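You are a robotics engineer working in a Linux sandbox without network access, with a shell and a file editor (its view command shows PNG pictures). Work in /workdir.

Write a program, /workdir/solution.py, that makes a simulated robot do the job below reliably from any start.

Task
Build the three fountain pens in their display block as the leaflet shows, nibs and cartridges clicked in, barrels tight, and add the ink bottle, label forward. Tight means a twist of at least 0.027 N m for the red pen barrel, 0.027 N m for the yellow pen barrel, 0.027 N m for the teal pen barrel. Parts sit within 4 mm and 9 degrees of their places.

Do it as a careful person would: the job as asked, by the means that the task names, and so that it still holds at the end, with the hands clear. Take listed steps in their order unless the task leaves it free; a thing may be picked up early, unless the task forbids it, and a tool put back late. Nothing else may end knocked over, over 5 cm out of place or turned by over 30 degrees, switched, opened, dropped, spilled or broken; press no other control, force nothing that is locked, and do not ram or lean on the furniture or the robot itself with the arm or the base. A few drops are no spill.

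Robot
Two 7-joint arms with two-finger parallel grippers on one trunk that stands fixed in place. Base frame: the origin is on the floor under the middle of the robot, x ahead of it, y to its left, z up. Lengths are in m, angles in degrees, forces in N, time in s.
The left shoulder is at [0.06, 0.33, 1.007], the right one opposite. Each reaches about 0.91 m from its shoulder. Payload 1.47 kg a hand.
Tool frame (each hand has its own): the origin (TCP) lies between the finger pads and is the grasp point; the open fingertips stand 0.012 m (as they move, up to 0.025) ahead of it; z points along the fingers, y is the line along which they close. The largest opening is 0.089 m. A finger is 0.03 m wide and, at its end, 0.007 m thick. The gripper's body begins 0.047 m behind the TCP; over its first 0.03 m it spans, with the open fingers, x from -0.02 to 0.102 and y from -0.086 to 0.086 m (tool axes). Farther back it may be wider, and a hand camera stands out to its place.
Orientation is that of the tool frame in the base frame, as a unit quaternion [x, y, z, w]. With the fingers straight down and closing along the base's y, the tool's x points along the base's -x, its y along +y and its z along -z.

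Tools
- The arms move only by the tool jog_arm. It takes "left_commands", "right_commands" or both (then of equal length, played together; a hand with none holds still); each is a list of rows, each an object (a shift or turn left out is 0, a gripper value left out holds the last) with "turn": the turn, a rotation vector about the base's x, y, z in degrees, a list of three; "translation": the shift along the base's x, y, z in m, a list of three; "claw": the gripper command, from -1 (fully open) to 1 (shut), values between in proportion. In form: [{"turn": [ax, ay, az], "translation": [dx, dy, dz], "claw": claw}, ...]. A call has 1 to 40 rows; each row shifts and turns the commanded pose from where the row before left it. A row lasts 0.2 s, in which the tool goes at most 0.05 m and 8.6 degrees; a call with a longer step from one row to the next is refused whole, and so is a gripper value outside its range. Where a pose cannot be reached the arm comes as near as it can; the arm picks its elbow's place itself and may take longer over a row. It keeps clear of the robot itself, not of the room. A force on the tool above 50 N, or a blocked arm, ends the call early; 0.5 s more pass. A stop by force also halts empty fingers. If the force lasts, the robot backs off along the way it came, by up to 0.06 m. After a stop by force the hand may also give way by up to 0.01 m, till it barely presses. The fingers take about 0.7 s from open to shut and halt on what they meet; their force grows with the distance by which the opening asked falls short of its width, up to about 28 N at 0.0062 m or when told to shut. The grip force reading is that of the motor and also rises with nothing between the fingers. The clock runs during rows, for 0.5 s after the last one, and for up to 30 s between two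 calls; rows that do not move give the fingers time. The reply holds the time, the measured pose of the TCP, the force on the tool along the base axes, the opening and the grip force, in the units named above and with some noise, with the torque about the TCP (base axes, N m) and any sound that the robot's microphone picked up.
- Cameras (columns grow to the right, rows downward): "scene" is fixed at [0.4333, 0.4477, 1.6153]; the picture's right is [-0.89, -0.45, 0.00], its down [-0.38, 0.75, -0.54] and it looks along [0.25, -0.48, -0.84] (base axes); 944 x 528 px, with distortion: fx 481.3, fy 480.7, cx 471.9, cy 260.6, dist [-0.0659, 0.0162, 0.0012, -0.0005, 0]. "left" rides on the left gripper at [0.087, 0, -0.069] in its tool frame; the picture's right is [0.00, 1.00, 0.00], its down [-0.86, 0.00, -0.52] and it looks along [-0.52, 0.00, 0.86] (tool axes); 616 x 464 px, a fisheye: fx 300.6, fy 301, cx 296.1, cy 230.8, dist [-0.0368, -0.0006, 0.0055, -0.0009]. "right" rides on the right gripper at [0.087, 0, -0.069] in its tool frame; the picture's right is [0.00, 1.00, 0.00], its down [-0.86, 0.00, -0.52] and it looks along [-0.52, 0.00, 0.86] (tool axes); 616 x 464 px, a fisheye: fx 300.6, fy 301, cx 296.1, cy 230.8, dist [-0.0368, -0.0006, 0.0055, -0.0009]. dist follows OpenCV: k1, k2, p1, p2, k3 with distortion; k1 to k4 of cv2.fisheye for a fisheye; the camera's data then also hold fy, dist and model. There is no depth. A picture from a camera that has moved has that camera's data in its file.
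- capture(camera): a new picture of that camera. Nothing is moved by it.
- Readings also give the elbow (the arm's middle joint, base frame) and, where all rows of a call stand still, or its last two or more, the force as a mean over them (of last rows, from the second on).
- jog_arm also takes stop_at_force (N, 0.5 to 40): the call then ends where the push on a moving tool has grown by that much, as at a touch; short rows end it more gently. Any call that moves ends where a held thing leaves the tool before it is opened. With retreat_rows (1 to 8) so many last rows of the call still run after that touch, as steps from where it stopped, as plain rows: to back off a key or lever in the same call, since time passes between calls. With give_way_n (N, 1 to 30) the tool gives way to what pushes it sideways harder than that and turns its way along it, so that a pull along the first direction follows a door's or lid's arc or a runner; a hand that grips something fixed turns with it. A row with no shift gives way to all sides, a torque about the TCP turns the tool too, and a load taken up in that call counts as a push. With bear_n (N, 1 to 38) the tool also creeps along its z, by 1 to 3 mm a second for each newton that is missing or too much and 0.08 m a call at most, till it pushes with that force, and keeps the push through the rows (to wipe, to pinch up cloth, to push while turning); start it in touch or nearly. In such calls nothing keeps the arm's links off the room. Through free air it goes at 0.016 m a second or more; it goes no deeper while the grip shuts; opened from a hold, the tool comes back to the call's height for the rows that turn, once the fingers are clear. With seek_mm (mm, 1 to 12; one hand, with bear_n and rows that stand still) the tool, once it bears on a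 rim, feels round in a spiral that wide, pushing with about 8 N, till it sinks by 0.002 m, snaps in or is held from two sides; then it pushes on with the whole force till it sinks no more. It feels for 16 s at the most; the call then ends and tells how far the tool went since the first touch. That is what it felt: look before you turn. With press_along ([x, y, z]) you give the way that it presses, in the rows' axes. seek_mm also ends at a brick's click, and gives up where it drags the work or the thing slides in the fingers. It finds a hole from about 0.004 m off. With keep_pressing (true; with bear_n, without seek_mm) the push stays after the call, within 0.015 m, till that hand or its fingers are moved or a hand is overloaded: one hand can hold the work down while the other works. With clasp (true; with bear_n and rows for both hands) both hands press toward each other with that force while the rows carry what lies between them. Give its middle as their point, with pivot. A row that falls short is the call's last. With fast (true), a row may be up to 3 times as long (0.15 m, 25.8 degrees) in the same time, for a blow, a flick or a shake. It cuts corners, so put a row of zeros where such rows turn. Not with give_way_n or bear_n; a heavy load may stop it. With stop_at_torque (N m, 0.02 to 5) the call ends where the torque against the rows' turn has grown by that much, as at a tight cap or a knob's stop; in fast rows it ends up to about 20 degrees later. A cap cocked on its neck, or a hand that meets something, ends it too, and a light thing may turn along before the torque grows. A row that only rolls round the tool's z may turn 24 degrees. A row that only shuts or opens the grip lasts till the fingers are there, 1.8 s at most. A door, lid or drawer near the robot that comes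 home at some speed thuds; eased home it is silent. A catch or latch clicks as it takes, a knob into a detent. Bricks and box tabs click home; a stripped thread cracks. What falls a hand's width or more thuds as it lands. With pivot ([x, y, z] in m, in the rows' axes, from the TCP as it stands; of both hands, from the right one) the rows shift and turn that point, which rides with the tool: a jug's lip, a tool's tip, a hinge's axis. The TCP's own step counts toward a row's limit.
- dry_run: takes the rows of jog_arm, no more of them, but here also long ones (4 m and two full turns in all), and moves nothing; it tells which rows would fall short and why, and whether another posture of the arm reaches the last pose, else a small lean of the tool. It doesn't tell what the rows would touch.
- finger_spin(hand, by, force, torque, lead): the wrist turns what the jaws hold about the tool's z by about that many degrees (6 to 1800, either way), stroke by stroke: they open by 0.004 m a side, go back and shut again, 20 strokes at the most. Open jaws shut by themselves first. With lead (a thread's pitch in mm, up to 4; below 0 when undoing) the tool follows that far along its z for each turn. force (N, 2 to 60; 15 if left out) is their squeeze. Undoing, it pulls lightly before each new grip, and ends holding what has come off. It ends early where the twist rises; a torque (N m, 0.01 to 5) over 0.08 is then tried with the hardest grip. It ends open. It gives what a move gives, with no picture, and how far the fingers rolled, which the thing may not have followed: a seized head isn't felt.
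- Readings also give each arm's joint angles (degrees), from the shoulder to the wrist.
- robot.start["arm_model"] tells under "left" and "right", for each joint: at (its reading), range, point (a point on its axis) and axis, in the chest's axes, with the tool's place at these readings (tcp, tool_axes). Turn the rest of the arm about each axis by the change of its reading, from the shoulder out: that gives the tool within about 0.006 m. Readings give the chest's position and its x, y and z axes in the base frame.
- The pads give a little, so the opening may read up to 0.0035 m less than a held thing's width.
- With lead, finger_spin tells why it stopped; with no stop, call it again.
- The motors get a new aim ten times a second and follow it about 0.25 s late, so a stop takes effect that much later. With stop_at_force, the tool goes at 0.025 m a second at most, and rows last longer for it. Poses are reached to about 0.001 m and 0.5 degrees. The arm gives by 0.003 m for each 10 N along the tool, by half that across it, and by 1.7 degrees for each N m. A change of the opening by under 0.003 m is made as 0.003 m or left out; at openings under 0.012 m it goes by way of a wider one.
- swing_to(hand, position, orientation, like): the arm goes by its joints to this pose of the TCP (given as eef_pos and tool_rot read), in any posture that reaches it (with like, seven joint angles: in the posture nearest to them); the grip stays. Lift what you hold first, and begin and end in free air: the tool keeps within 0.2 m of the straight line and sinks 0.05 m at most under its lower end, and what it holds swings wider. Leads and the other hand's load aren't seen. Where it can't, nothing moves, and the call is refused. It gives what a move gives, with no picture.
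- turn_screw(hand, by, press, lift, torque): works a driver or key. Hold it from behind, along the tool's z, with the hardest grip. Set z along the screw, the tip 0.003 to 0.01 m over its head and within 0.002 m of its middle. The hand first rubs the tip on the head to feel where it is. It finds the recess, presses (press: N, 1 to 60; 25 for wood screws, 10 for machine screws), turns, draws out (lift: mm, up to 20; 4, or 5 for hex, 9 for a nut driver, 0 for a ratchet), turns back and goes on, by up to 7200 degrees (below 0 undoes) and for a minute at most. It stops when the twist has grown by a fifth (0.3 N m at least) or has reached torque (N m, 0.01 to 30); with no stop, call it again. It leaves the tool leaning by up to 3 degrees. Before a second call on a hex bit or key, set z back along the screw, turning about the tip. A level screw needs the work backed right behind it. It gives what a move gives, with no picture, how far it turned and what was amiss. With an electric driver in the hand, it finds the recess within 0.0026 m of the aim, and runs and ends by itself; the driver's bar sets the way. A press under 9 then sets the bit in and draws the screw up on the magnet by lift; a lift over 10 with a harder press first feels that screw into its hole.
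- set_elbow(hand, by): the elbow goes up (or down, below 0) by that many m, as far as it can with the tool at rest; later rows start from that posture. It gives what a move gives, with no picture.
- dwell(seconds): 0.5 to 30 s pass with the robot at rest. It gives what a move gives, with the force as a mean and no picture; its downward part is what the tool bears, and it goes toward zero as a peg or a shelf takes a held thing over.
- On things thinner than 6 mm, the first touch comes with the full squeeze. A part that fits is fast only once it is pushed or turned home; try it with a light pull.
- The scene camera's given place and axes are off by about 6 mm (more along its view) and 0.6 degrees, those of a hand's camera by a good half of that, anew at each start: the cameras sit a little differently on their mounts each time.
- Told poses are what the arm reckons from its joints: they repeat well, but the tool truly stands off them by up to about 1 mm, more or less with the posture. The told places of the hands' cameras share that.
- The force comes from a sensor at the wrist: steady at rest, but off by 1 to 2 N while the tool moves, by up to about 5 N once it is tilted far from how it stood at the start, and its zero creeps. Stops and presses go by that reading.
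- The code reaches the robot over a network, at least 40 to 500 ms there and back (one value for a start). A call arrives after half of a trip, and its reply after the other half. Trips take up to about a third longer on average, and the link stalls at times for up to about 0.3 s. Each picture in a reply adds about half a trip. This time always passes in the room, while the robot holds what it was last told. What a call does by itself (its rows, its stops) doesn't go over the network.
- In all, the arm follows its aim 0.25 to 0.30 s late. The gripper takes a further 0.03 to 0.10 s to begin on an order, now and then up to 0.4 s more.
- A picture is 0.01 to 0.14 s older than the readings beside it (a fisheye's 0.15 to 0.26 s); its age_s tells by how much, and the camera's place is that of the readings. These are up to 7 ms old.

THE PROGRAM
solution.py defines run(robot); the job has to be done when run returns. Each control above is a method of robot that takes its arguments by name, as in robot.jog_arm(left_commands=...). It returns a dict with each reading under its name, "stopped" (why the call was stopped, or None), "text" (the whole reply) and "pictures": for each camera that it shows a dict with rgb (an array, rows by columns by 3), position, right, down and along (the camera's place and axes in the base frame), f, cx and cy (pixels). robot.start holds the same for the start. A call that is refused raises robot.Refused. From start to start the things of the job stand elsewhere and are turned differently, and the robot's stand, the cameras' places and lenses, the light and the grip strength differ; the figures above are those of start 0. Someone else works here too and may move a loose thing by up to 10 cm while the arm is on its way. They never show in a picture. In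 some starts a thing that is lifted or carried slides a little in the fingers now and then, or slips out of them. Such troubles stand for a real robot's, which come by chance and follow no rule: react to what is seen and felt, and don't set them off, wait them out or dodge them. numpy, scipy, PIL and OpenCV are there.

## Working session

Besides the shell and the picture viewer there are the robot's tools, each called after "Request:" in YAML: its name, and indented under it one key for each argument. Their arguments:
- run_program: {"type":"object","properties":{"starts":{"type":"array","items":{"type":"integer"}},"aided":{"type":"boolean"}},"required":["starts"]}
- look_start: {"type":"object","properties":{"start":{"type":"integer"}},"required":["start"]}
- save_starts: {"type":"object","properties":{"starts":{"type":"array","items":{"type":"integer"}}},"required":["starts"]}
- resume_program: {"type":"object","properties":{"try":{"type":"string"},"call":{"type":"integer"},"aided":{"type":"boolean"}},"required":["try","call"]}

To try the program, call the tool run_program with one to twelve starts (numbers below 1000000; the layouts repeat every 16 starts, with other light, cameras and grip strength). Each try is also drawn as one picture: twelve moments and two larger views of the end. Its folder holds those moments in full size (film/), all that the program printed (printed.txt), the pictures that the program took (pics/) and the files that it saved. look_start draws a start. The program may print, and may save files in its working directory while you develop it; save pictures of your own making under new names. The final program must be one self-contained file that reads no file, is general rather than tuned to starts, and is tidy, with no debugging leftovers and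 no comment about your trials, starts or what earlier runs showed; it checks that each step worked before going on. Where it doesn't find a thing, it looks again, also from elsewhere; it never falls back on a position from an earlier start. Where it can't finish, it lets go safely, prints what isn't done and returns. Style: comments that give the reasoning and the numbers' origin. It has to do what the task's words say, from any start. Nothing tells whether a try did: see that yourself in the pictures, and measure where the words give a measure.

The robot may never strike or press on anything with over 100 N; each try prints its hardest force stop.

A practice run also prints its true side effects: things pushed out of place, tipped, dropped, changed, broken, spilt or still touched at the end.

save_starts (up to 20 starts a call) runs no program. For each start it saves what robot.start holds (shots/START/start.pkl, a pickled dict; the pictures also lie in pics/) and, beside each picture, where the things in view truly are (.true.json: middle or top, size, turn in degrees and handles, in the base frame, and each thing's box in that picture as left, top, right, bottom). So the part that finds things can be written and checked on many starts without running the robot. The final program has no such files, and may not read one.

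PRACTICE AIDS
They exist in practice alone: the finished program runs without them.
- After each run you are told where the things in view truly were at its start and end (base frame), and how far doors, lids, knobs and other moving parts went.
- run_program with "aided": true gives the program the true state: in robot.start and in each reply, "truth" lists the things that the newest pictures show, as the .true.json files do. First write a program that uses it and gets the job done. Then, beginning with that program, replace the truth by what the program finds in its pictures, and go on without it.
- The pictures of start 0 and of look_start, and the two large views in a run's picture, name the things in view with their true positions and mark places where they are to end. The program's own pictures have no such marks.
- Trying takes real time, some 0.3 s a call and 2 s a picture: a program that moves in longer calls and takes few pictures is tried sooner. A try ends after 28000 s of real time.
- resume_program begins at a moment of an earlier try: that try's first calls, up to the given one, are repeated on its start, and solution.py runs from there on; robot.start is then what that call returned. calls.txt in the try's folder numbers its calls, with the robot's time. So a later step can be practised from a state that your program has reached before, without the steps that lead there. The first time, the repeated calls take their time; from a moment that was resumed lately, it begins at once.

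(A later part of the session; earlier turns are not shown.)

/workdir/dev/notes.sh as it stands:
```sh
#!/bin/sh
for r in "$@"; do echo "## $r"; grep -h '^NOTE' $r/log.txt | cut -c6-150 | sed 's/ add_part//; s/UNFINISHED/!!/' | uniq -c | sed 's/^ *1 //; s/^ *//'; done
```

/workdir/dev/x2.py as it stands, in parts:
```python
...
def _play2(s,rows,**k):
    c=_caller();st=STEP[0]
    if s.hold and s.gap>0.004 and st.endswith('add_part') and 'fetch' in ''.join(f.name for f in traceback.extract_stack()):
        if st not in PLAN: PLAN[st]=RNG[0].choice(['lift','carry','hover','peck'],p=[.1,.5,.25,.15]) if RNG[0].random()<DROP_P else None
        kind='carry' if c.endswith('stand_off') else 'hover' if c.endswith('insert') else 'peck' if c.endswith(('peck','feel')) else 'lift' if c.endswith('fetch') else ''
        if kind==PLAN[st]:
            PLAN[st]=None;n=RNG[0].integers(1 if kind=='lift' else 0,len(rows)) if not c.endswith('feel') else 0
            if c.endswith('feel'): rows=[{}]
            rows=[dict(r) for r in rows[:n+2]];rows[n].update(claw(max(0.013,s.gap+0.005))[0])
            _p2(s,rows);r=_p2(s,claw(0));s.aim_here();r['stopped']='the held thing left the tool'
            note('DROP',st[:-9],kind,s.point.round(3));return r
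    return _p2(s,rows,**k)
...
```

```bash
cd /workdir; dev/notes.sh runs/044_* | sed 's/the held thing left the tool/left/; s/^saw . [a-z]* /saw /; s/  */ /g' | cut -c1-110 | grep -v 'cap left$'
```

```text
## runs/044_start1
DROP teal cap hover [ 0.799 -0.037 0.827]
saw 0.75 [ 0.757 -0.001 0.781] az -158 tilt 87 err [-2. -2. 1.] T -69.0 90
saw 0.78 [ 0.758 -0. 0.779] az -159 tilt 90 err [-1. -1. -1.] T -69.0 90
Grip r aside -5 lean 35 skew 0.00 lev 34
saw 0.83 [ 0.591 -0.286 0.748] az -89 tilt 89 err [ 1. 0. -0.] T 1.0 90
Grip r aside -95 lean -20 skew 0.04 up 69
sink False 14 at -156
saw 0.54 [ 0.792 -0.041 0.792] az -148 tilt 12 err [-2. 0. -0.] T 70.0 12
saw 0.71 [ 0.794 -0.041 0.791] az -152 tilt 12 err [-0. -0. -1.] T 70.0 12
saw 0.53 [ 0.792 -0.041 0.791] az -150 tilt 12 err [-2. 0. -1.] T 70.0 12
saw 0.31 [0.656 0.293 0.775] az 159 tilt 11 err [-138. 334. -17.] T 70.0 12
saw 0.39 [ 0.799 -0.036 0.785] az -157 tilt 2 err [ 5. 5. -7.] T 70.0 12
saw 0.53 [ 0.791 -0.041 0.792] az -149 tilt 12 err [-3. -0. -0.] T 70.0 12
saw 0.41 [ 0.789 -0.04 0.802] az 73 tilt 155 err [-5. 1. 10.] T 70.0 12
saw 0.21 [0.77 0.091 0.791] az 107 tilt 42 err [-24. 132. -1.] T 70.0 12
saw 0.78 [ 0.793 -0.037 0.789] az -143 tilt 12 err [-1. 4. -3.] T 70.0 12
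saw 0.54 [ 0.791 -0.04 0.791] az -144 tilt 11 err [-3. 1. -1.] T 70.0 12
Grip r aside 15 lean 45 skew 0.00 up 33
sink False 14 at -148
saw 0.74 [ 0.796 -0.038 0.781] az 144 tilt 1 err [-1. 1. 0.] T 60.0 0
RECOVERED teal cap in pen
clip teal False T 138 0.781
sink False 10 at -240
!! teal cap its clip does not go into the notch
saw 0.69 [ 0.796 -0.038 0.781] az 171 tilt 2 err [ 1. 1. -0.] T -33.0 0
RECOVERED teal cap in pen
clip teal False T 46 0.781
sink True 10 at -180
clip teal True T -1 0.781
DROP yellow cap carry [0.633 0.176 0.875]
saw 0.59 [0.629 0.172 0.777] az -164 tilt 12 err [ 3. -2. 2.] T -103.0 11
Grip l aside 30 lean 45 skew 0.00 up 32
sink False 14 at -148
saw 0.55 [0.788 0.02 0.781] az 143 tilt 2 err [ 4. -1. -0.] T -124.0 0
RECOVERED yellow cap in pen
clip yellow False T -45 0.781
sink False 10 at -240
!! yellow cap its clip does not go into the notch
saw 0.59 [0.785 0.019 0.781] az 114 tilt 2 err [ 0. -2. -0.] T 143.0 0
RECOVERED yellow cap in pen
clip yellow False T -138 0.781
sink False 10 at -240
!! yellow cap its clip does not go into the notch
saw 0.62 [0.786 0.021 0.781] az 127 tilt 1 err [ 1. 1. -0.] T 55.0 0
RECOVERED yellow cap in pen
clip yellow False T 134 0.781
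sink False 10 at -240
!! yellow cap its clip does not go into the notch
saw 0.60 [0.786 0.022 0.78 ] az 129 tilt 1 err [ 2. 2. -1.] T -33.0 0
RECOVERED yellow cap in pen
clip yellow False T 46 0.781
sink False 10 at -240
!! yellow cap its clip does not go into the notch
saw 0.57 [0.791 0.019 0.791] az 17 tilt 6 err [ 4. -1. -2.] T -94.0 9
Grip l aside 0 lean 35 skew 0.07 up 39
sink True 18 at -164
saw 0.58 [0.786 0.021 0.78 ] az -166 tilt 1 err [ 3. 1. -1.] T -81.0 0
RECOVERED yellow cap in pen
clip yellow True T -2 0.781
DROP red cap carry [0.66 0.201 0.876]
saw 0.61 [0.646 0.232 0.774] az -167 tilt 5 err [ 3. -1. -1.] T -103.0 5
RECOVERED red cap in slot
!! red cap it does not go all the way down
saw 0.67 [0.775 0.079 0.783] az 159 tilt 3 err [4. 0. 2.] T -79.0 0
RECOVERED red cap in pen
clip red True T 0 0.781
## runs/044_start12
DROP teal cap carry [0.671 0.081 0.876]
saw 0.63 [0.722 0.075 0.751] az -78 tilt 86 err [-1. 1. 2.] T -169.0 90
saw 0.68 [0.722 0.075 0.75 ] az -77 tilt 91 err [-1. 1. 1.] T -169.0 90
!! teal cap there is no room for the fingers where it lies
saw 0.68 [0.722 0.075 0.751] az -77 tilt 91 err [-1. 1. 2.] T -169.0 90
!! teal cap there is no room for the fingers where it lies
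saw 0.68 [0.722 0.075 0.75 ] az -76 tilt 91 err [-1. 1. 1.] T -169.0 90
!! teal cap there is no room for the fingers where it lies
saw 0.68 [0.722 0.075 0.752] az -80 tilt 80 err [-1. 1. 3.] T -169.0 90
!! teal cap there is no room for the fingers where it lies
saw 0.68 [0.722 0.075 0.751] az -77 tilt 92 err [-1. 1. 2.] T -169.0 90
!! teal cap there is no room for the fingers where it lies
FAILED teal cap
DROP yellow cap carry [0.693 0.141 0.876]
saw 0.75 [0.732 0.128 0.751] az -159 tilt 91 err [-2. 1. 3.] T -69.0 90
Grip r aside -15 lean 35 skew 0.03 lev 33
!! yellow cap stopped in row 20 (left hand): the force on the tool passed its limit at 56 N (the readings are 
!! yellow cap the right hand fell short
saw 0.75 [0.733 0.129 0.751] az -161 tilt 92 err [-1. 1. 3.] T -70.0 90
Grip r aside -15 lean 35 skew 0.00 lev 32
!! yellow cap stopped in row 20 (left hand): the force on the tool passed its limit at 54 N (the readings are 
!! yellow cap the right hand fell short
saw 0.75 [0.733 0.129 0.75 ] az -163 tilt 91 err [-1. 1. 2.] T -72.0 90
Grip r aside -15 lean 35 skew 0.03 lev 33
!! yellow cap stopped in row 18 (left hand): the force on the tool passed its limit at 62 N (the readings are 
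!! yellow cap the right hand fell short
saw 0.75 [0.734 0.131 0.749] az -162 tilt 92 err [-1. 1. 1.] T -72.0 90
Grip r aside -15 lean 35 skew 0.02 lev 32
!! yellow cap stopped in row 20 (right hand): the force on the tool passed its limit at 50 N (the readings are
saw 0.75 [0.733 0.131 0.75 ] az -161 tilt 91 err [-2. 1. 2.] T -70.0 90
Grip r aside -15 lean 35 skew 0.00 lev 33
!! yellow cap stopped in row 18 (left hand): the force on the tool passed its limit at 61 N (the readings are 
!! yellow cap the right hand fell short
FAILED yellow cap
DROP red cap carry [0.613 0.131 0.876]
saw 0.62 [0.681 0.138 0.748] az -39 tilt 88 err [ 2. 2. -1.] T -129.0 90
saw 0.69 [0.681 0.138 0.748] az -39 tilt 90 err [ 2. 2. -1.] T -129.0 90
Grip l aside -25 lean 35 skew 0.03 lev 35
saw 0.81 [0.574 0.278 0.748] az -93 tilt 88 err [ 1. 0. -0.] T -3.0 90
Grip l aside -90 lean -20 skew 0.03 up 68
sink False 26 at -124
saw 0.70 [0.661 0.074 0.781] az 126 tilt 3 err [0. 0. 0.] T 71.0 0
RECOVERED red cap in pen
clip red False T 135 0.781
sink True 10 at -232
clip red False T 46 0.781
sink True 10 at -180
clip red True T -3 0.781
## runs/044_start5
DROP teal cap carry [0.643 0.188 0.876]
saw 0.75 [0.615 0.237 0.77 ] az -81 tilt 89 err [ 1. 0. -0.] T 9.0 90
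saw 0.77 [0.615 0.238 0.77 ] az -82 tilt 86 err [1. 1. 0.] T 9.0 90
Grip l aside 105 lean 15 skew 0.01 lev 18
saw 0.81 [ 0.594 -0.188 0.748] az 125 tilt 87 err [-2. -0. 0.] T -144.0 90
Grip r aside 115 lean -20 skew 0.02 up 67
sink True 20 at -180
saw 0.75 [ 0.785 -0.024 0.781] az -133 tilt 0 err [-1. 2. -0.] T 34.0 0
RECOVERED teal cap in pen
clip teal False T 136 0.781
sink True 10 at -228
clip teal False T 45 0.781
sink True 10 at -184
clip teal True T 1 0.781
DROP yellow cap carry [0.672 0.125 0.876]
saw 0.65 [0.656 0.148 0.778] az -123 tilt 1 err [ 2. 2. -1.] T -56.0 1
RECOVERED yellow cap in slot
!! yellow cap it does not go all the way down
saw 0.72 [0.783 0.083 0.782] az -6 tilt 92 err [ 2. -1. 2.] T -96.0 90
saw 0.72 [0.78 0.083 0.781] az 172 tilt 89 err [-1. -1. 1.] T -96.0 90
Grip l aside 10 lean 20 skew 0.02 lev 20
saw 0.77 [0.591 0.317 0.749] az -93 tilt 91 err [ 0. -0. 1.] T -4.0 90
Grip l aside -95 lean -25 skew 0.00 up 66
sink False 18 at -140
saw 0.64 [0.799 0.035 0.781] az -83 tilt 0 err [-0. 2. -0.] T 33.0 0
RECOVERED yellow cap in pen
clip yellow False T 135 0.781
sink True 10 at -232
clip yellow False T 44 0.781
sink True 10 at -180
clip yellow True T 0 0.781
DROP red cap carry [0.735 0.116 0.85 ]
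saw 0.54 [0.738 0.12 0.792] az -171 tilt 2 err [ 3. 0. -1.] T -101.0 0
saw 0.45 [0.738 0.12 0.792] az 23 tilt 1 err [ 3. 0. -1.] T -101.0 0
saw 0.56 [0.737 0.121 0.792] az 149 tilt 1 err [ 2. 1. -1.] T -101.0 0
Grip l aside 0 lean 35 skew 0.01 up 33
saw 0.66 [0.812 0.093 0.781] az 147 tilt 2 err [ 2. -0. -0.] T -99.0 0
RECOVERED red cap in pen
clip red True T 3 0.781
## runs/044_start6
DROP teal cap carry [0.688 0.306 0.877]
saw 0.60 [0.695 0.31 0.781] az 57 tilt 10 err [ 5. 1. -0.] T -74.0 14
Grip l aside 60 lean 50 skew 0.00 lev -29
!! teal cap stopped in row 12 (left hand): left; the commanded pose is now the measured one
saw 0.78 [0.627 0.104 0.749] az 60 tilt 93 err [ 2. -1. 1.] T 153.0 90
saw 0.78 [0.627 0.104 0.749] az 62 tilt 90 err [ 2. -1. 1.] T 153.0 90
Grip r aside 25 lean 35 skew 0.01 lev 35
saw 0.81 [ 0.572 -0.316 0.749] az 93 tilt 89 err [ 1. -0. 1.] T -176.0 90
Grip r aside 95 lean -20 skew 0.01 up 69
sink False 22 at -136
saw 0.72 [ 0.758 -0.048 0.781] az -165 tilt 3 err [ 2. -1. -0.] T -158.0 0
RECOVERED teal cap in pen
clip teal False T -45 0.781
sink False 10 at -240
!! teal cap its clip does not go into the notch
saw 0.73 [ 0.758 -0.048 0.789] az -44 tilt 4 err [-0. 0. 1.] T 114.0 5
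Grip r aside 0 lean 35 skew 0.07 up 36
sink False 22 at -132
saw 0.51 [ 0.757 -0.045 0.782] az 110 tilt 15 err [ 3. 8. -11.] T 172.0 17
saw 0.72 [ 0.756 -0.055 0.795] az -124 tilt 17 err [ 2. -2. 2.] T 172.0 17
saw 0.53 [ 0.754 -0.055 0.795] az -112 tilt 15 err [-0. -2. 2.] T 172.0 17
saw 0.25 [0.684 0.304 0.776] az -174 tilt 20 err [-70. 357. -17.] T 172.0 17
saw 0.40 [ 0.758 -0.051 0.788] az -111 tilt 16 err [ 4. 2. -5.] T 172.0 17
saw 0.52 [ 0.754 -0.055 0.793] az -109 tilt 16 err [ 0. -2. 0.] T 172.0 17
saw 0.59 [ 0.752 -0.057 0.792] az -99 tilt 12 err [-2. -4. -1.] T 172.0 17
saw 0.53 [ 0.754 -0.056 0.794] az -111 tilt 15 err [-0. -3. 1.] T 172.0 17
saw 0.22 [0.796 0.075 0.79 ] az 113 tilt 45 err [ 42. 128. -3.] T 172.0 17
saw 0.59 [ 0.754 -0.051 0.79 ] az -114 tilt 16 err [-0. 2. -3.] T 172.0 17
saw 0.51 [ 0.755 -0.055 0.792] az -108 tilt 14 err [ 1. -2. -1.] T 172.0 17
Grip r aside 45 lean 45 skew 0.01 up 29
sink False 20 at -136
saw 0.54 [ 0.755 -0.057 0.793] az -94 tilt 22 err [-0. -2. 1.] T 174.0 23
saw 0.74 [ 0.756 -0.057 0.794] az -108 tilt 21 err [ 1. -2. 2.] T 174.0 23
saw 0.57 [ 0.756 -0.057 0.792] az -97 tilt 22 err [ 1. -2. 0.] T 174.0 23
Grip r aside 50 lean 55 skew 0.07 up 32
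sink False 22 at -132
saw 0.58 [ 0.756 -0.058 0.792] az -112 tilt 22 err [ 2. -3. -1.] T 172.0 23
Grip r aside 45 lean 55 skew 0.01 up 32
sink False 22 at -132
saw 0.55 [ 0.755 -0.056 0.793] az -107 tilt 23 err [ 1. -1. 0.] T 172.0 22
Grip r aside 50 lean 55 skew 0.00 up 31
sink False 22 at -132
saw 0.53 [ 0.755 -0.058 0.794] az -95 tilt 22 err [-1. -2. 2.] T 174.0 23
saw 0.74 [ 0.757 -0.057 0.794] az -106 tilt 22 err [ 1. -1. 2.] T 174.0 23
saw 0.56 [ 0.756 -0.058 0.792] az -94 tilt 22 err [-0. -2. 0.] T 174.0 23
Grip r aside 50 lean 55 skew 0.08 up 33
sink False 22 at -132
saw 0.57 [ 0.756 -0.056 0.793] az -86 tilt 20 err [ 0. -1. 1.] T 174.0 22
Grip r aside 49 lean 50 skew 0.13 up 30
sink True 22 at -192
saw 0.76 [ 0.756 -0.048 0.782] az -158 tilt 2 err [ 0. -1. 1.] T 109.0 0
RECOVERED teal cap in pen
clip teal False T -138 0.781
sink True 10 at -228
clip teal False T 137 0.781
sink False 10 at -240
!! teal cap its clip does not go into the notch
saw 0.72 [ 0.759 -0.047 0.782] az -171 tilt 3 err [3. 1. 1.] T -66.0 0
RECOVERED teal cap in pen
clip teal False T 47 0.781
sink True 10 at -184
clip teal True T 3 0.781
DROP yellow cap carry [0.71 0.039 0.85 ]
saw 0.77 [0.725 0.073 0.75 ] az 53 tilt 92 err [ 1. -1. 2.] T 144.0 90
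Grip r aside 25 lean 35 skew 0.03 lev 37
saw 0.76 [0.607 0.06 0.748] az 66 tilt 91 err [ 2. -1. 0.] T 157.0 90
Grip l aside 85 lean -25 skew 0.18 up 66
!! yellow cap stopped in row 4 (left hand): left; the commanded pose is now the measured one
!! yellow cap it slipped from the fingers
saw 0.66 [0.607 0.103 0.751] az -102 tilt 95 err [-2. -5. 3.] T 165.0 90
saw 0.80 [0.609 0.108 0.749] az 74 tilt 90 err [-0. -0. 1.] T 165.0 90
Grip r aside 34 lean 35 skew 0.04 lev 35
saw 0.78 [0.604 0.06 0.749] az 63 tilt 91 err [1. 1. 1.] T 154.0 90
Grip l aside 85 lean -25 skew 0.14 up 66
sink True 20 at -208
!! yellow cap the left hand fell short
saw 0.62 [0.779 0.012 0.798] az 105 tilt 10 err [0. 2. 4.] T -7.0 8
Grip l aside -35 lean 40 skew 0.05 up 30
saw 0.64 [0.779 0.007 0.781] az 8 tilt 1 err [ 0. 0. -0.] T 23.0 0
RECOVERED yellow cap in pen
clip yellow False T 136 0.781
sink True 10 at -236
clip yellow False T 45 0.781
sink True 10 at -192
clip yellow True T -4 0.781
DROP red cap carry [0.721 0.119 0.876]
saw 0.74 [0.771 0.18 0.75 ] az 0 tilt 91 err [ 2. -2. 2.] T 91.0 90
saw 0.75 [0.771 0.18 0.75 ] az 0 tilt 92 err [ 2. -2. 2.] T 91.0 90
Grip l aside 10 lean 35 skew 0.05 lev 37
saw 0.78 [0.572 0.359 0.748] az 95 tilt 89 err [2. 0. 0.] T -174.0 90
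Grip l aside 95 lean -20 skew 0.02 up 69
sink True 14 at -144
!! red cap the left hand fell short
saw 0.65 [0.798 0.059 0.795] az -147 tilt 11 err [-0. -1. 1.] T 147.0 13
Grip l aside 35 lean 40 skew 0.06 up 29
saw 0.67 [0.804 0.062 0.784] az 158 tilt 2 err [1. 0. 3.] T 112.0 0
RECOVERED red cap in pen
clip red False T -135 0.781
sink True 10 at -236
clip red False T 137 0.781
sink False 10 at -240
!! red cap its clip does not go into the notch
saw 0.66 [0.803 0.062 0.784] az 68 tilt 1 err [1. 0. 3.] T -68.0 0
RECOVERED red cap in pen
clip red False T 45 0.781
sink True 10 at -188
clip red True T -1 0.781
```

```bash
cd /workdir; ls; wc -l src/*; cat mk.sh; cat src/a_head.py
```

```text
dev
final.py
mk.sh
pics
runs
shots
solution.py
src
src_v1
src_v2
src_v3
start0
   50 src/a_head.py
  167 src/b2_stray.py
  239 src/b_vision.py
  310 src/c_motion.py
  570 src/d_job.py
 1336 total
#!/bin/sh
cd /workdir; cat src/a_head.py src/b_vision.py src/b2_stray.py src/c_motion.py src/d_job.py > final.py
if [ "$1" = dev ]; then cat final.py dev/instrument.py $2 > solution.py; else cp final.py solution.py; fi
python3 -c "import ast;ast.parse(open('/workdir/solution.py').read())"
"""Build three fountain pens in their display block and add the ink bottle.

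The order is the leaflet's: caps, nibs, cartridges, barrels, bottle. The block, the two racks
and the bottle are found by fitting their outlines to the hand cameras' pictures, anew before
every grip and every insertion. The last millimetre of each insertion is found by touch.

Lengths are in m, angles in degrees, forces in N. The things' sizes and the heights of their
rims and seats are measured ones; the figures of arms and cameras are from the robot's data.
"""
from collections import namedtuple
from contextlib import contextmanager, suppress
from copy import copy
from functools import cache
from itertools import permutations, product, takewhile

import cv2
import numpy as np
from scipy.spatial.transform import Rotation
from scipy.stats.qmc import Halton

UP = np.array([0.0, 0.0, 1.0])
TABLE = 0.74
CLEAR = 0.915  # a height above the finished pens


class Unfinished(Exception):
    """A step did not work; the message tells what was seen or felt."""


def heading(azimuth):
    """The level unit vector at this azimuth (degrees from the base's x)."""
    angle = np.radians(azimuth)
    return np.stack([np.cos(angle), np.sin(angle), 0 * angle], -1)


def at(point, z):
    return np.array([point[0], point[1], z])


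def placed(pose, points):
    """Points given as (to the right, to the back, height) on a thing at pose (x, y, facing),
    in the base frame. Facing is the azimuth along which one looks at the thing's front."""
    axes = np.array([heading(pose[2] - 90), heading(pose[2]), UP])
    return np.asarray(points, float) @ axes + at(pose, 0)


def unit(vectors):
    return vectors / np.linalg.norm(vectors, axis=-1, keepdims=True)
```

```bash
cd /workdir; cat src/c_motion.py
```

```text
# ---------------------------------------------------------------- moving

OPENING = 0.0888
# Points in the tool's axes. The hand always leans, so that it passes over the neighbouring
# parts, and pinches with the lower corner of its pads; all moves are moves of that corner.
CORNER = np.array([-0.015, 0, 0.0243])
CAMERA = np.array([0.087, 0, -0.069])
WRIST = np.array([-0.076, 0, -0.247])
# Joint angles with elbow up and wrist straight, far from every joint's limit.
EASY_POSTURE = [5, -9, 0, 125, 0, 44, 0]
PAUSE = [{}]  # a row of zeros: the arm lags its aim by a row and would cut corners without it


def stance(azimuth, lean):
    """The tool's orientation with the fingers pointing this far from straight down toward
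    this azimuth, and closing level."""
    lean = np.radians(lean)
    x = np.cos(lean) * heading(azimuth) + np.sin(lean) * UP
    z = np.sin(lean) * heading(azimuth) - np.cos(lean) * UP
    return Rotation.from_matrix(np.array([x, np.cross(z, x), z]).T)


def retreat(gap):
    """How far the fingertips have drawn back at this opening; 0.013 m when they are wide open."""
    return 0.013 * (gap / OPENING) ** 2


@cache
def hand_points(gap):
    """Points about 0.008 m apart that fill the hand, in the tool's axes and from the corner."""
    # Cross sections as (z, x from, x to, half the width), taken from one hand's pictures of the other.
    body = [(-0.28, -0.125, -0.02, 0.05), (-0.16, -0.055, 0.045, 0.05), (-0.08, -0.05, 0.035, 0.053),
            (-0.075, -0.025, 0.035, 0.053), (-0.046, -0.022, 0.03, 0.053)]
    camera = [(-0.13, 0.03, 0.06, 0.01), (-0.09, 0.05, 0.112, 0.02), (-0.05, 0.068, 0.102, 0.02)]
    fingers = [(z - retreat(gap), -0.015, 0.015, gap / 2 + thick) for z, thick in (
        (-0.07, 0.042), (-0.034, 0.038), (-0.014, 0.018), (0.012, 0.013), (CORNER[2], 0.007))]
    points = []
    for sections in map(np.array, (body, camera, fingers)):
        for z in np.union1d(sections[:, 0], np.arange(*sections[[0, -1], 0], 0.008)):
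            back, front, half = (np.interp(z, sections[:, 0], column) for column in sections.T[1:])
            points += product(np.linspace(back, front, 2 + int((front - back) / 0.008)),
                              np.linspace(-half, half, 2 + int(half / 0.004)), [z])
    return np.array(points) - CORNER


def claw(gap):
    """A row that opens or shuts the fingers to this gap."""
    return [{"claw": 1 - 2 * gap / OPENING}]


class Arm:
    """One arm, the aim that it was last given, and the correction of its camera's mount."""

    def __init__(self, robot, hand):
        self.robot, self.hand = robot, hand
        self.side = 1 if hand == "left" else -1
        self.shoulder = np.array([0.06, 0.33 * self.side, 1.007])
        self.home = np.array([0.555, 0.3 * self.side, 0.995])
        self.mount = np.zeros(6)
        self.hold = 0.0  # how far the foot of what it holds hangs below the corner
        self.read(robot.start)
        self.aim_here()

    def read(self, reply):
        self.rotation = Rotation.from_quat(reply[f"{self.hand}_tool_rot"])
        self.point = reply[f"{self.hand}_eef_pos"] + self.rotation.apply(CORNER)
        self.force = np.array(reply[f"{self.hand}_contact_force"])
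        torque = reply[f"{self.hand}_ft_torque"] - np.cross(self.rotation.apply(CORNER), self.force)
        self.twist = torque[2]  # about the upright through the corner
        self.gap, self.squeeze = reply[f"{self.hand}_finger_gap"], reply[f"{self.hand}_grasp_force"]
        self.joints = np.array(reply[f"{self.hand}_joint angles"])

    def aim_here(self):
        self.aim, self.aim_rotation, self.owed = self.point, self.rotation, np.zeros(3)

    @property
    def foot(self):
        return self.point[2] - self.hold

    def bearing(self, point):
        return np.degrees(np.arctan2(point[1] - self.shoulder[1], point[0] - self.shoulder[0]))

    def reaches(self, point, azimuth, lean):
        """Up to 0.63 m from shoulder to wrist the elbow is still bent and the arm follows well."""
        wrist = point + stance(azimuth, lean).apply(WRIST - CORNER)
        return np.linalg.norm(wrist - self.shoulder) < 0.63

    def rows(self, point, rotation=None, step=0.04, turn_step=8):
        """Rows that take the corner straight from the last aim to this one."""
        start, first = self.aim, self.aim_rotation
        self.aim, self.aim_rotation = point, first if rotation is None else rotation
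        turn = (self.aim_rotation * first.inv()).as_rotvec(degrees=True)
        count = 1 + int(max(np.linalg.norm(point - start) / step, np.linalg.norm(turn) / turn_step) - 1e-6)
        shares = np.linspace(0, 1, count + 1)[:, None]
        turned = Rotation.from_rotvec(shares * turn, degrees=True) * first
        rows = []
        for shift in np.diff(start + shares * (point - start) - turned.apply(CORNER), axis=0):
            # The robot rounds each shift to 0.1 mm; the remainder goes into the next row.
            rounded = (shift + self.owed).round(4)
            self.owed = self.owed + shift - rounded
            rows.append({"translation": rounded.tolist(), "turn": (turn / count).tolist()})
        return rows

    def could_follow(self, *poses):
        """Whether the arm could go through these poses from the posture that it has."""
        twin = copy(self)
        rows = [row for pose in poses for row in twin.rows(*pose, step=0.05, turn_step=20)]
        return "fall short" not in self.robot.dry_run(**{f"{self.hand}_commands": rows})["text"]

    def fits(self, relief, point, azimuth, lean, gap):
        """Whether the hand gets from its home to this pose and, but for its very tips, meets nothing."""
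        if not self.reaches(point, azimuth, lean):
            return False
        hand = point + stance(azimuth, lean).apply(hand_points(round(gap, 3)))
        return (relief.above(hand).min() > -0.003
                and self.could_follow((at(point, self.home[2]), stance(azimuth, lean)), (point, None)))

    def play(self, rows, **stops):
        """Play rows, in calls of at most 40, until one of the calls is stopped."""
        for first in range(0, len(rows), 40):
            reply = self.robot.jog_arm(**{f"{self.hand}_commands": rows[first:first + 40]}, **stops)
            self.read(reply)
            if reply["stopped"]:
                break
        return reply

    def move(self, rows, exact=True):
        """Play rows through free air. Unless the pose is only one to look from, it must be reached."""
        stopped = self.play(rows)["stopped"]
        if not stopped and np.linalg.norm(self.point - self.aim) > 0.002:
            stopped = self.play(2 * PAUSE)["stopped"]  # it may only be late
        if stopped or np.linalg.norm(self.point - self.aim) > 0.003:
            self.aim_here()
            if stopped or exact:
                raise Unfinished(stopped or f"the {self.hand} hand fell short")
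        # Rows are relative, so the aim is eased toward the readings lest the two drift apart;
        # eased only, as a single pose is off by some 0.5 mm.
        self.aim = self.aim + 0.3 * (self.point - self.aim)
        astray = (self.rotation * self.aim_rotation.inv()).as_rotvec()
        self.aim_rotation = Rotation.from_rotvec(0.3 * astray) * self.aim_rotation

    def over(self, point, rotation, clear=0.0, exact=True):
        """Go up, across and down to a pose, crossing with the held part's foot at clear or higher."""
        z = max(self.aim[2], point[2], clear + self.hold)
        rows = self.rows(at(self.aim, z), step=0.03) + PAUSE if z > self.aim[2] + 0.003 else []
        rows += self.rows(at(point, z), rotation)
        self.move(rows + (PAUSE + self.rows(point, step=0.03) if z > point[2] + 0.001 else []), exact)

    def feel(self, foot, force=2.5):
        """Go down till the foot is at this height; tells whether it touched something first."""
        rows = self.rows(at(self.aim, foot + self.hold), step=0.004)
        touched = bool(self.play(rows, stop_at_force=force)["stopped"])
        if touched:
            self.aim = at(self.aim, self.point[2] - 0.0005)
        return touched

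    def release(self, gap):
        self.play(claw(gap))
        self.hold = 0.0

    def stand_off(self, target, azimuth, lean, height, clear):
        """Go where the camera has the target 11 degrees above its axis, clear of the fingers.
        The axis is tilted 31 degrees from the fingers, hence the 20."""
        eye = stance(azimuth, lean).apply(CAMERA - CORNER)
        ahead = (height + eye[2] - target[2]) * np.tan(np.radians(lean - 20))
        point = at(target - eye - ahead * heading(azimuth), height)
        self.over(point, stance(azimuth, lean), clear, exact=False)

    def look(self):
        picture = self.robot.capture(camera=self.hand)["pictures"][self.hand]
        return View(picture, self.gap, self.mount)

    def swing_home(self):
        rotation = stance(0, 20)
        with suppress(self.robot.Refused):  # then the arm goes on in the posture that it has
            self.read(self.robot.swing_to(hand=self.hand, like=EASY_POSTURE,
                                          position=(self.home - rotation.apply(CORNER)).tolist(),
                                          orientation=rotation.as_quat().tolist()))
            self.aim_here()

    def go_home(self):
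        """Draw back to the arm's own side. The joints drift into twisted postures from move to
        move and would end at their limits, so here they are brought back."""
        if np.linalg.norm(self.point - self.home) > 0.01:
            with suppress(Unfinished):
                # Far out the arm cannot rise much, so the rest of the height is gained on the way.
                rise = self.rows(at(self.aim, max(self.aim[2], CLEAR + self.hold)), step=0.03)
                self.move(rise + PAUSE + self.rows(self.home, stance(0, 20)))
        if abs(self.joints - EASY_POSTURE).max() > 25:
            self.swing_home()

    @contextmanager
    def carrying(self):
        """Where the carrying fails with the thing still in hand, set it down where it was taken."""
        point, rotation = self.aim, self.aim_rotation
        try:
            yield
        except Unfinished:
            if self.hold and self.gap > 0.004:
                self.aim_here()
                self.go_home()
                self.over(point + 0.03 * UP, rotation)
                self.feel(point[2] - self.hold)
            raise


def take(arm, foot, rotation, pinch, length, width):
    """Come down with open fingers around an upright thing, and pinch it so far above its foot."""
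    arm.over(foot + (length + 0.006) * UP, rotation)
    if arm.feel(foot[2] + pinch, force=4):
        raise Unfinished("the fingers met something on the way down")
    arm.play(claw(0))
    if abs(arm.gap - width) > 0.003:
        raise Unfinished("it was not between the fingers")
    arm.hold = arm.point[2] - foot[2]


def peck(arm, aim, rim, inside, goal, play, tries=80):
    """Lower the held part at aim toward the height goal; tells whether its foot got below inside.
    After a touch it is lifted over the rim and tried beside, since dragged along it would take
    the loose work with it. play is how far from the hole's middle the part still goes in."""
    offsets = np.mgrid[-4:4.1:0.2, -4:4.1:0.2, 0:1].reshape(3, -1).T / 1000
    misses = []
    for _ in range(tries):
        asked, touched = arm.aim, arm.feel(goal)
        if arm.gap < 0.004:
            raise Unfinished("it slipped from the fingers")
        if not touched or arm.foot < inside:
            return True
        if 0.001 < arm.foot - rim < 0.006:  # it met the rim early, so it has slid down in the fingers
            arm.hold += arm.foot - rim - 0.0005
        # Each miss makes the hole less likely where the hand was and, less so, where it was sent.
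        # Sight is mostly good to 1 mm, but a part that has tipped in the fingers adds up to 3 mm.
        misses += [(arm.point, 0.75), (at(asked, arm.point[2]), 0.25)]
        odds = (1 + (offsets ** 2).sum(1) / 0.002 ** 2) ** -2
        for point, weight in misses:
            if point[2] - arm.hold >= inside:
                odds *= 1 - weight * np.exp(-((offsets - at(point - aim, 0)) ** 2).sum(1) / (2 * play ** 2))
        lifted = max(arm.foot, rim) + 0.005 + arm.hold
        arm.move(arm.rows(at(arm.aim, lifted), step=0.01) + PAUSE
                 + arm.rows(at(aim + offsets[odds.argmax()], lifted)))
    return False


def click(arm):
    """Push the held part down, some 5 N more each time; tells whether it snapped in. Pushed
    straight it takes 9 to 15 N; if it holds out, it is let go to right itself, and taken anew."""
    forward = unit(at(arm.rotation.apply(UP), 0))
    for most in (16, 21, 26, 26):
        start, snapped = arm.point, False
        for _ in range(9):
            # A leaning hand gives way forward under the load; that is taken back to push straight.
            astray = 0.7 * at(arm.point - start, 0) + 0.001 * forward
            reply = arm.play(arm.rows(arm.aim - astray - 0.006 * UP, step=0.003))
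            snapped = "snap" in reply["text"]
            if snapped or reply["stopped"] or arm.force[2] > most:
                break
            if start[2] - arm.point[2] > 0.012:  # the click is 0.004 m deep
                raise Unfinished("there is nothing under it")
        arm.play(arm.rows(at(start, arm.point[2] + 0.0003), step=0.006))
        if snapped:
            return True
        arm.play(claw(0.02) + claw(0))
    return False


def sink_cap(arm, socket, azimuths, lean):
    """Turn the held cap, its foot in the socket, from one azimuth to the next and try it at each; tells
    whether it went down. It is turned lifted, so that it cannot take the block along."""
    offset = arm.aim_rotation.inv().apply(at(arm.aim - socket, 0))
    for azimuth in azimuths:
        lifted, rotation = arm.aim[2] + 0.003, stance(azimuth, lean)
        arm.move(arm.rows(at(arm.aim, lifted)) + PAUSE
                 + arm.rows(at(socket + rotation.apply(offset), lifted), rotation), exact=False)
        touched = arm.feel(Block.floor + 0.005)
        if arm.gap < 0.004:
            raise Unfinished("it slipped from the fingers")
        if not touched or arm.foot < Block.floor + 0.008:
            return True
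    return False


def screw_down(arm, axis, azimuth, half, lean):
    """Turn a barrel clockwise about its axis, by strokes of the whole hand from half to the one
    side of this azimuth to half to the other; tells whether it got tight."""
    # The thread is three turns of 1.6 mm; 70 degrees more take up the play and wind up the pads.
    needed = int(np.ceil((3 * 360 + 70) / (2 * half)))
    asked, tight = BARREL.width - 0.0032, False
    for stroke in range(1, needed + 9):
        point = axis - min(0.005, 0.0016 * (stroke - 1) * 2 * half / 360) * UP
        arm.move(arm.rows(point, stance(azimuth + half, lean)))
        arm.play(claw(asked) + arm.rows(point - 0.0004 * UP, stance(azimuth - half, lean)) + 3 * PAUSE)
        if arm.gap < 0.0145:
            raise Unfinished("there is no barrel between the fingers")
        # Squeezing with 11 to 16 N, the pads slip at 0.07 to 0.13 N m: well above tight, and too
        # little to turn the block. Grippers differ, so the gap is led by the force (4.5 N a mm).
        asked += 0.7 * (arm.squeeze - np.clip(12 + stroke - needed, 11, 16)) / 4500
        # The sensor's zero creeps and is off while the hand moves, so the twist is what goes at
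        # rest when the fingers open. That is good to 0.02 N m, hence 0.05 for the 0.027 asked.
        wound = arm.twist
        arm.play(claw(0.028) + 3 * PAUSE)
        tight = stroke >= needed and wound - arm.twist > 0.05
        if tight:
            break
    # The pen has gone along till its clip is wedged in the notch, and turns back freely.
    arm.play(claw(asked) + 3 * PAUSE + arm.rows(arm.aim, stance(azimuth - half + 4, lean)) + PAUSE)
    arm.release(0.028)
    return tight
```

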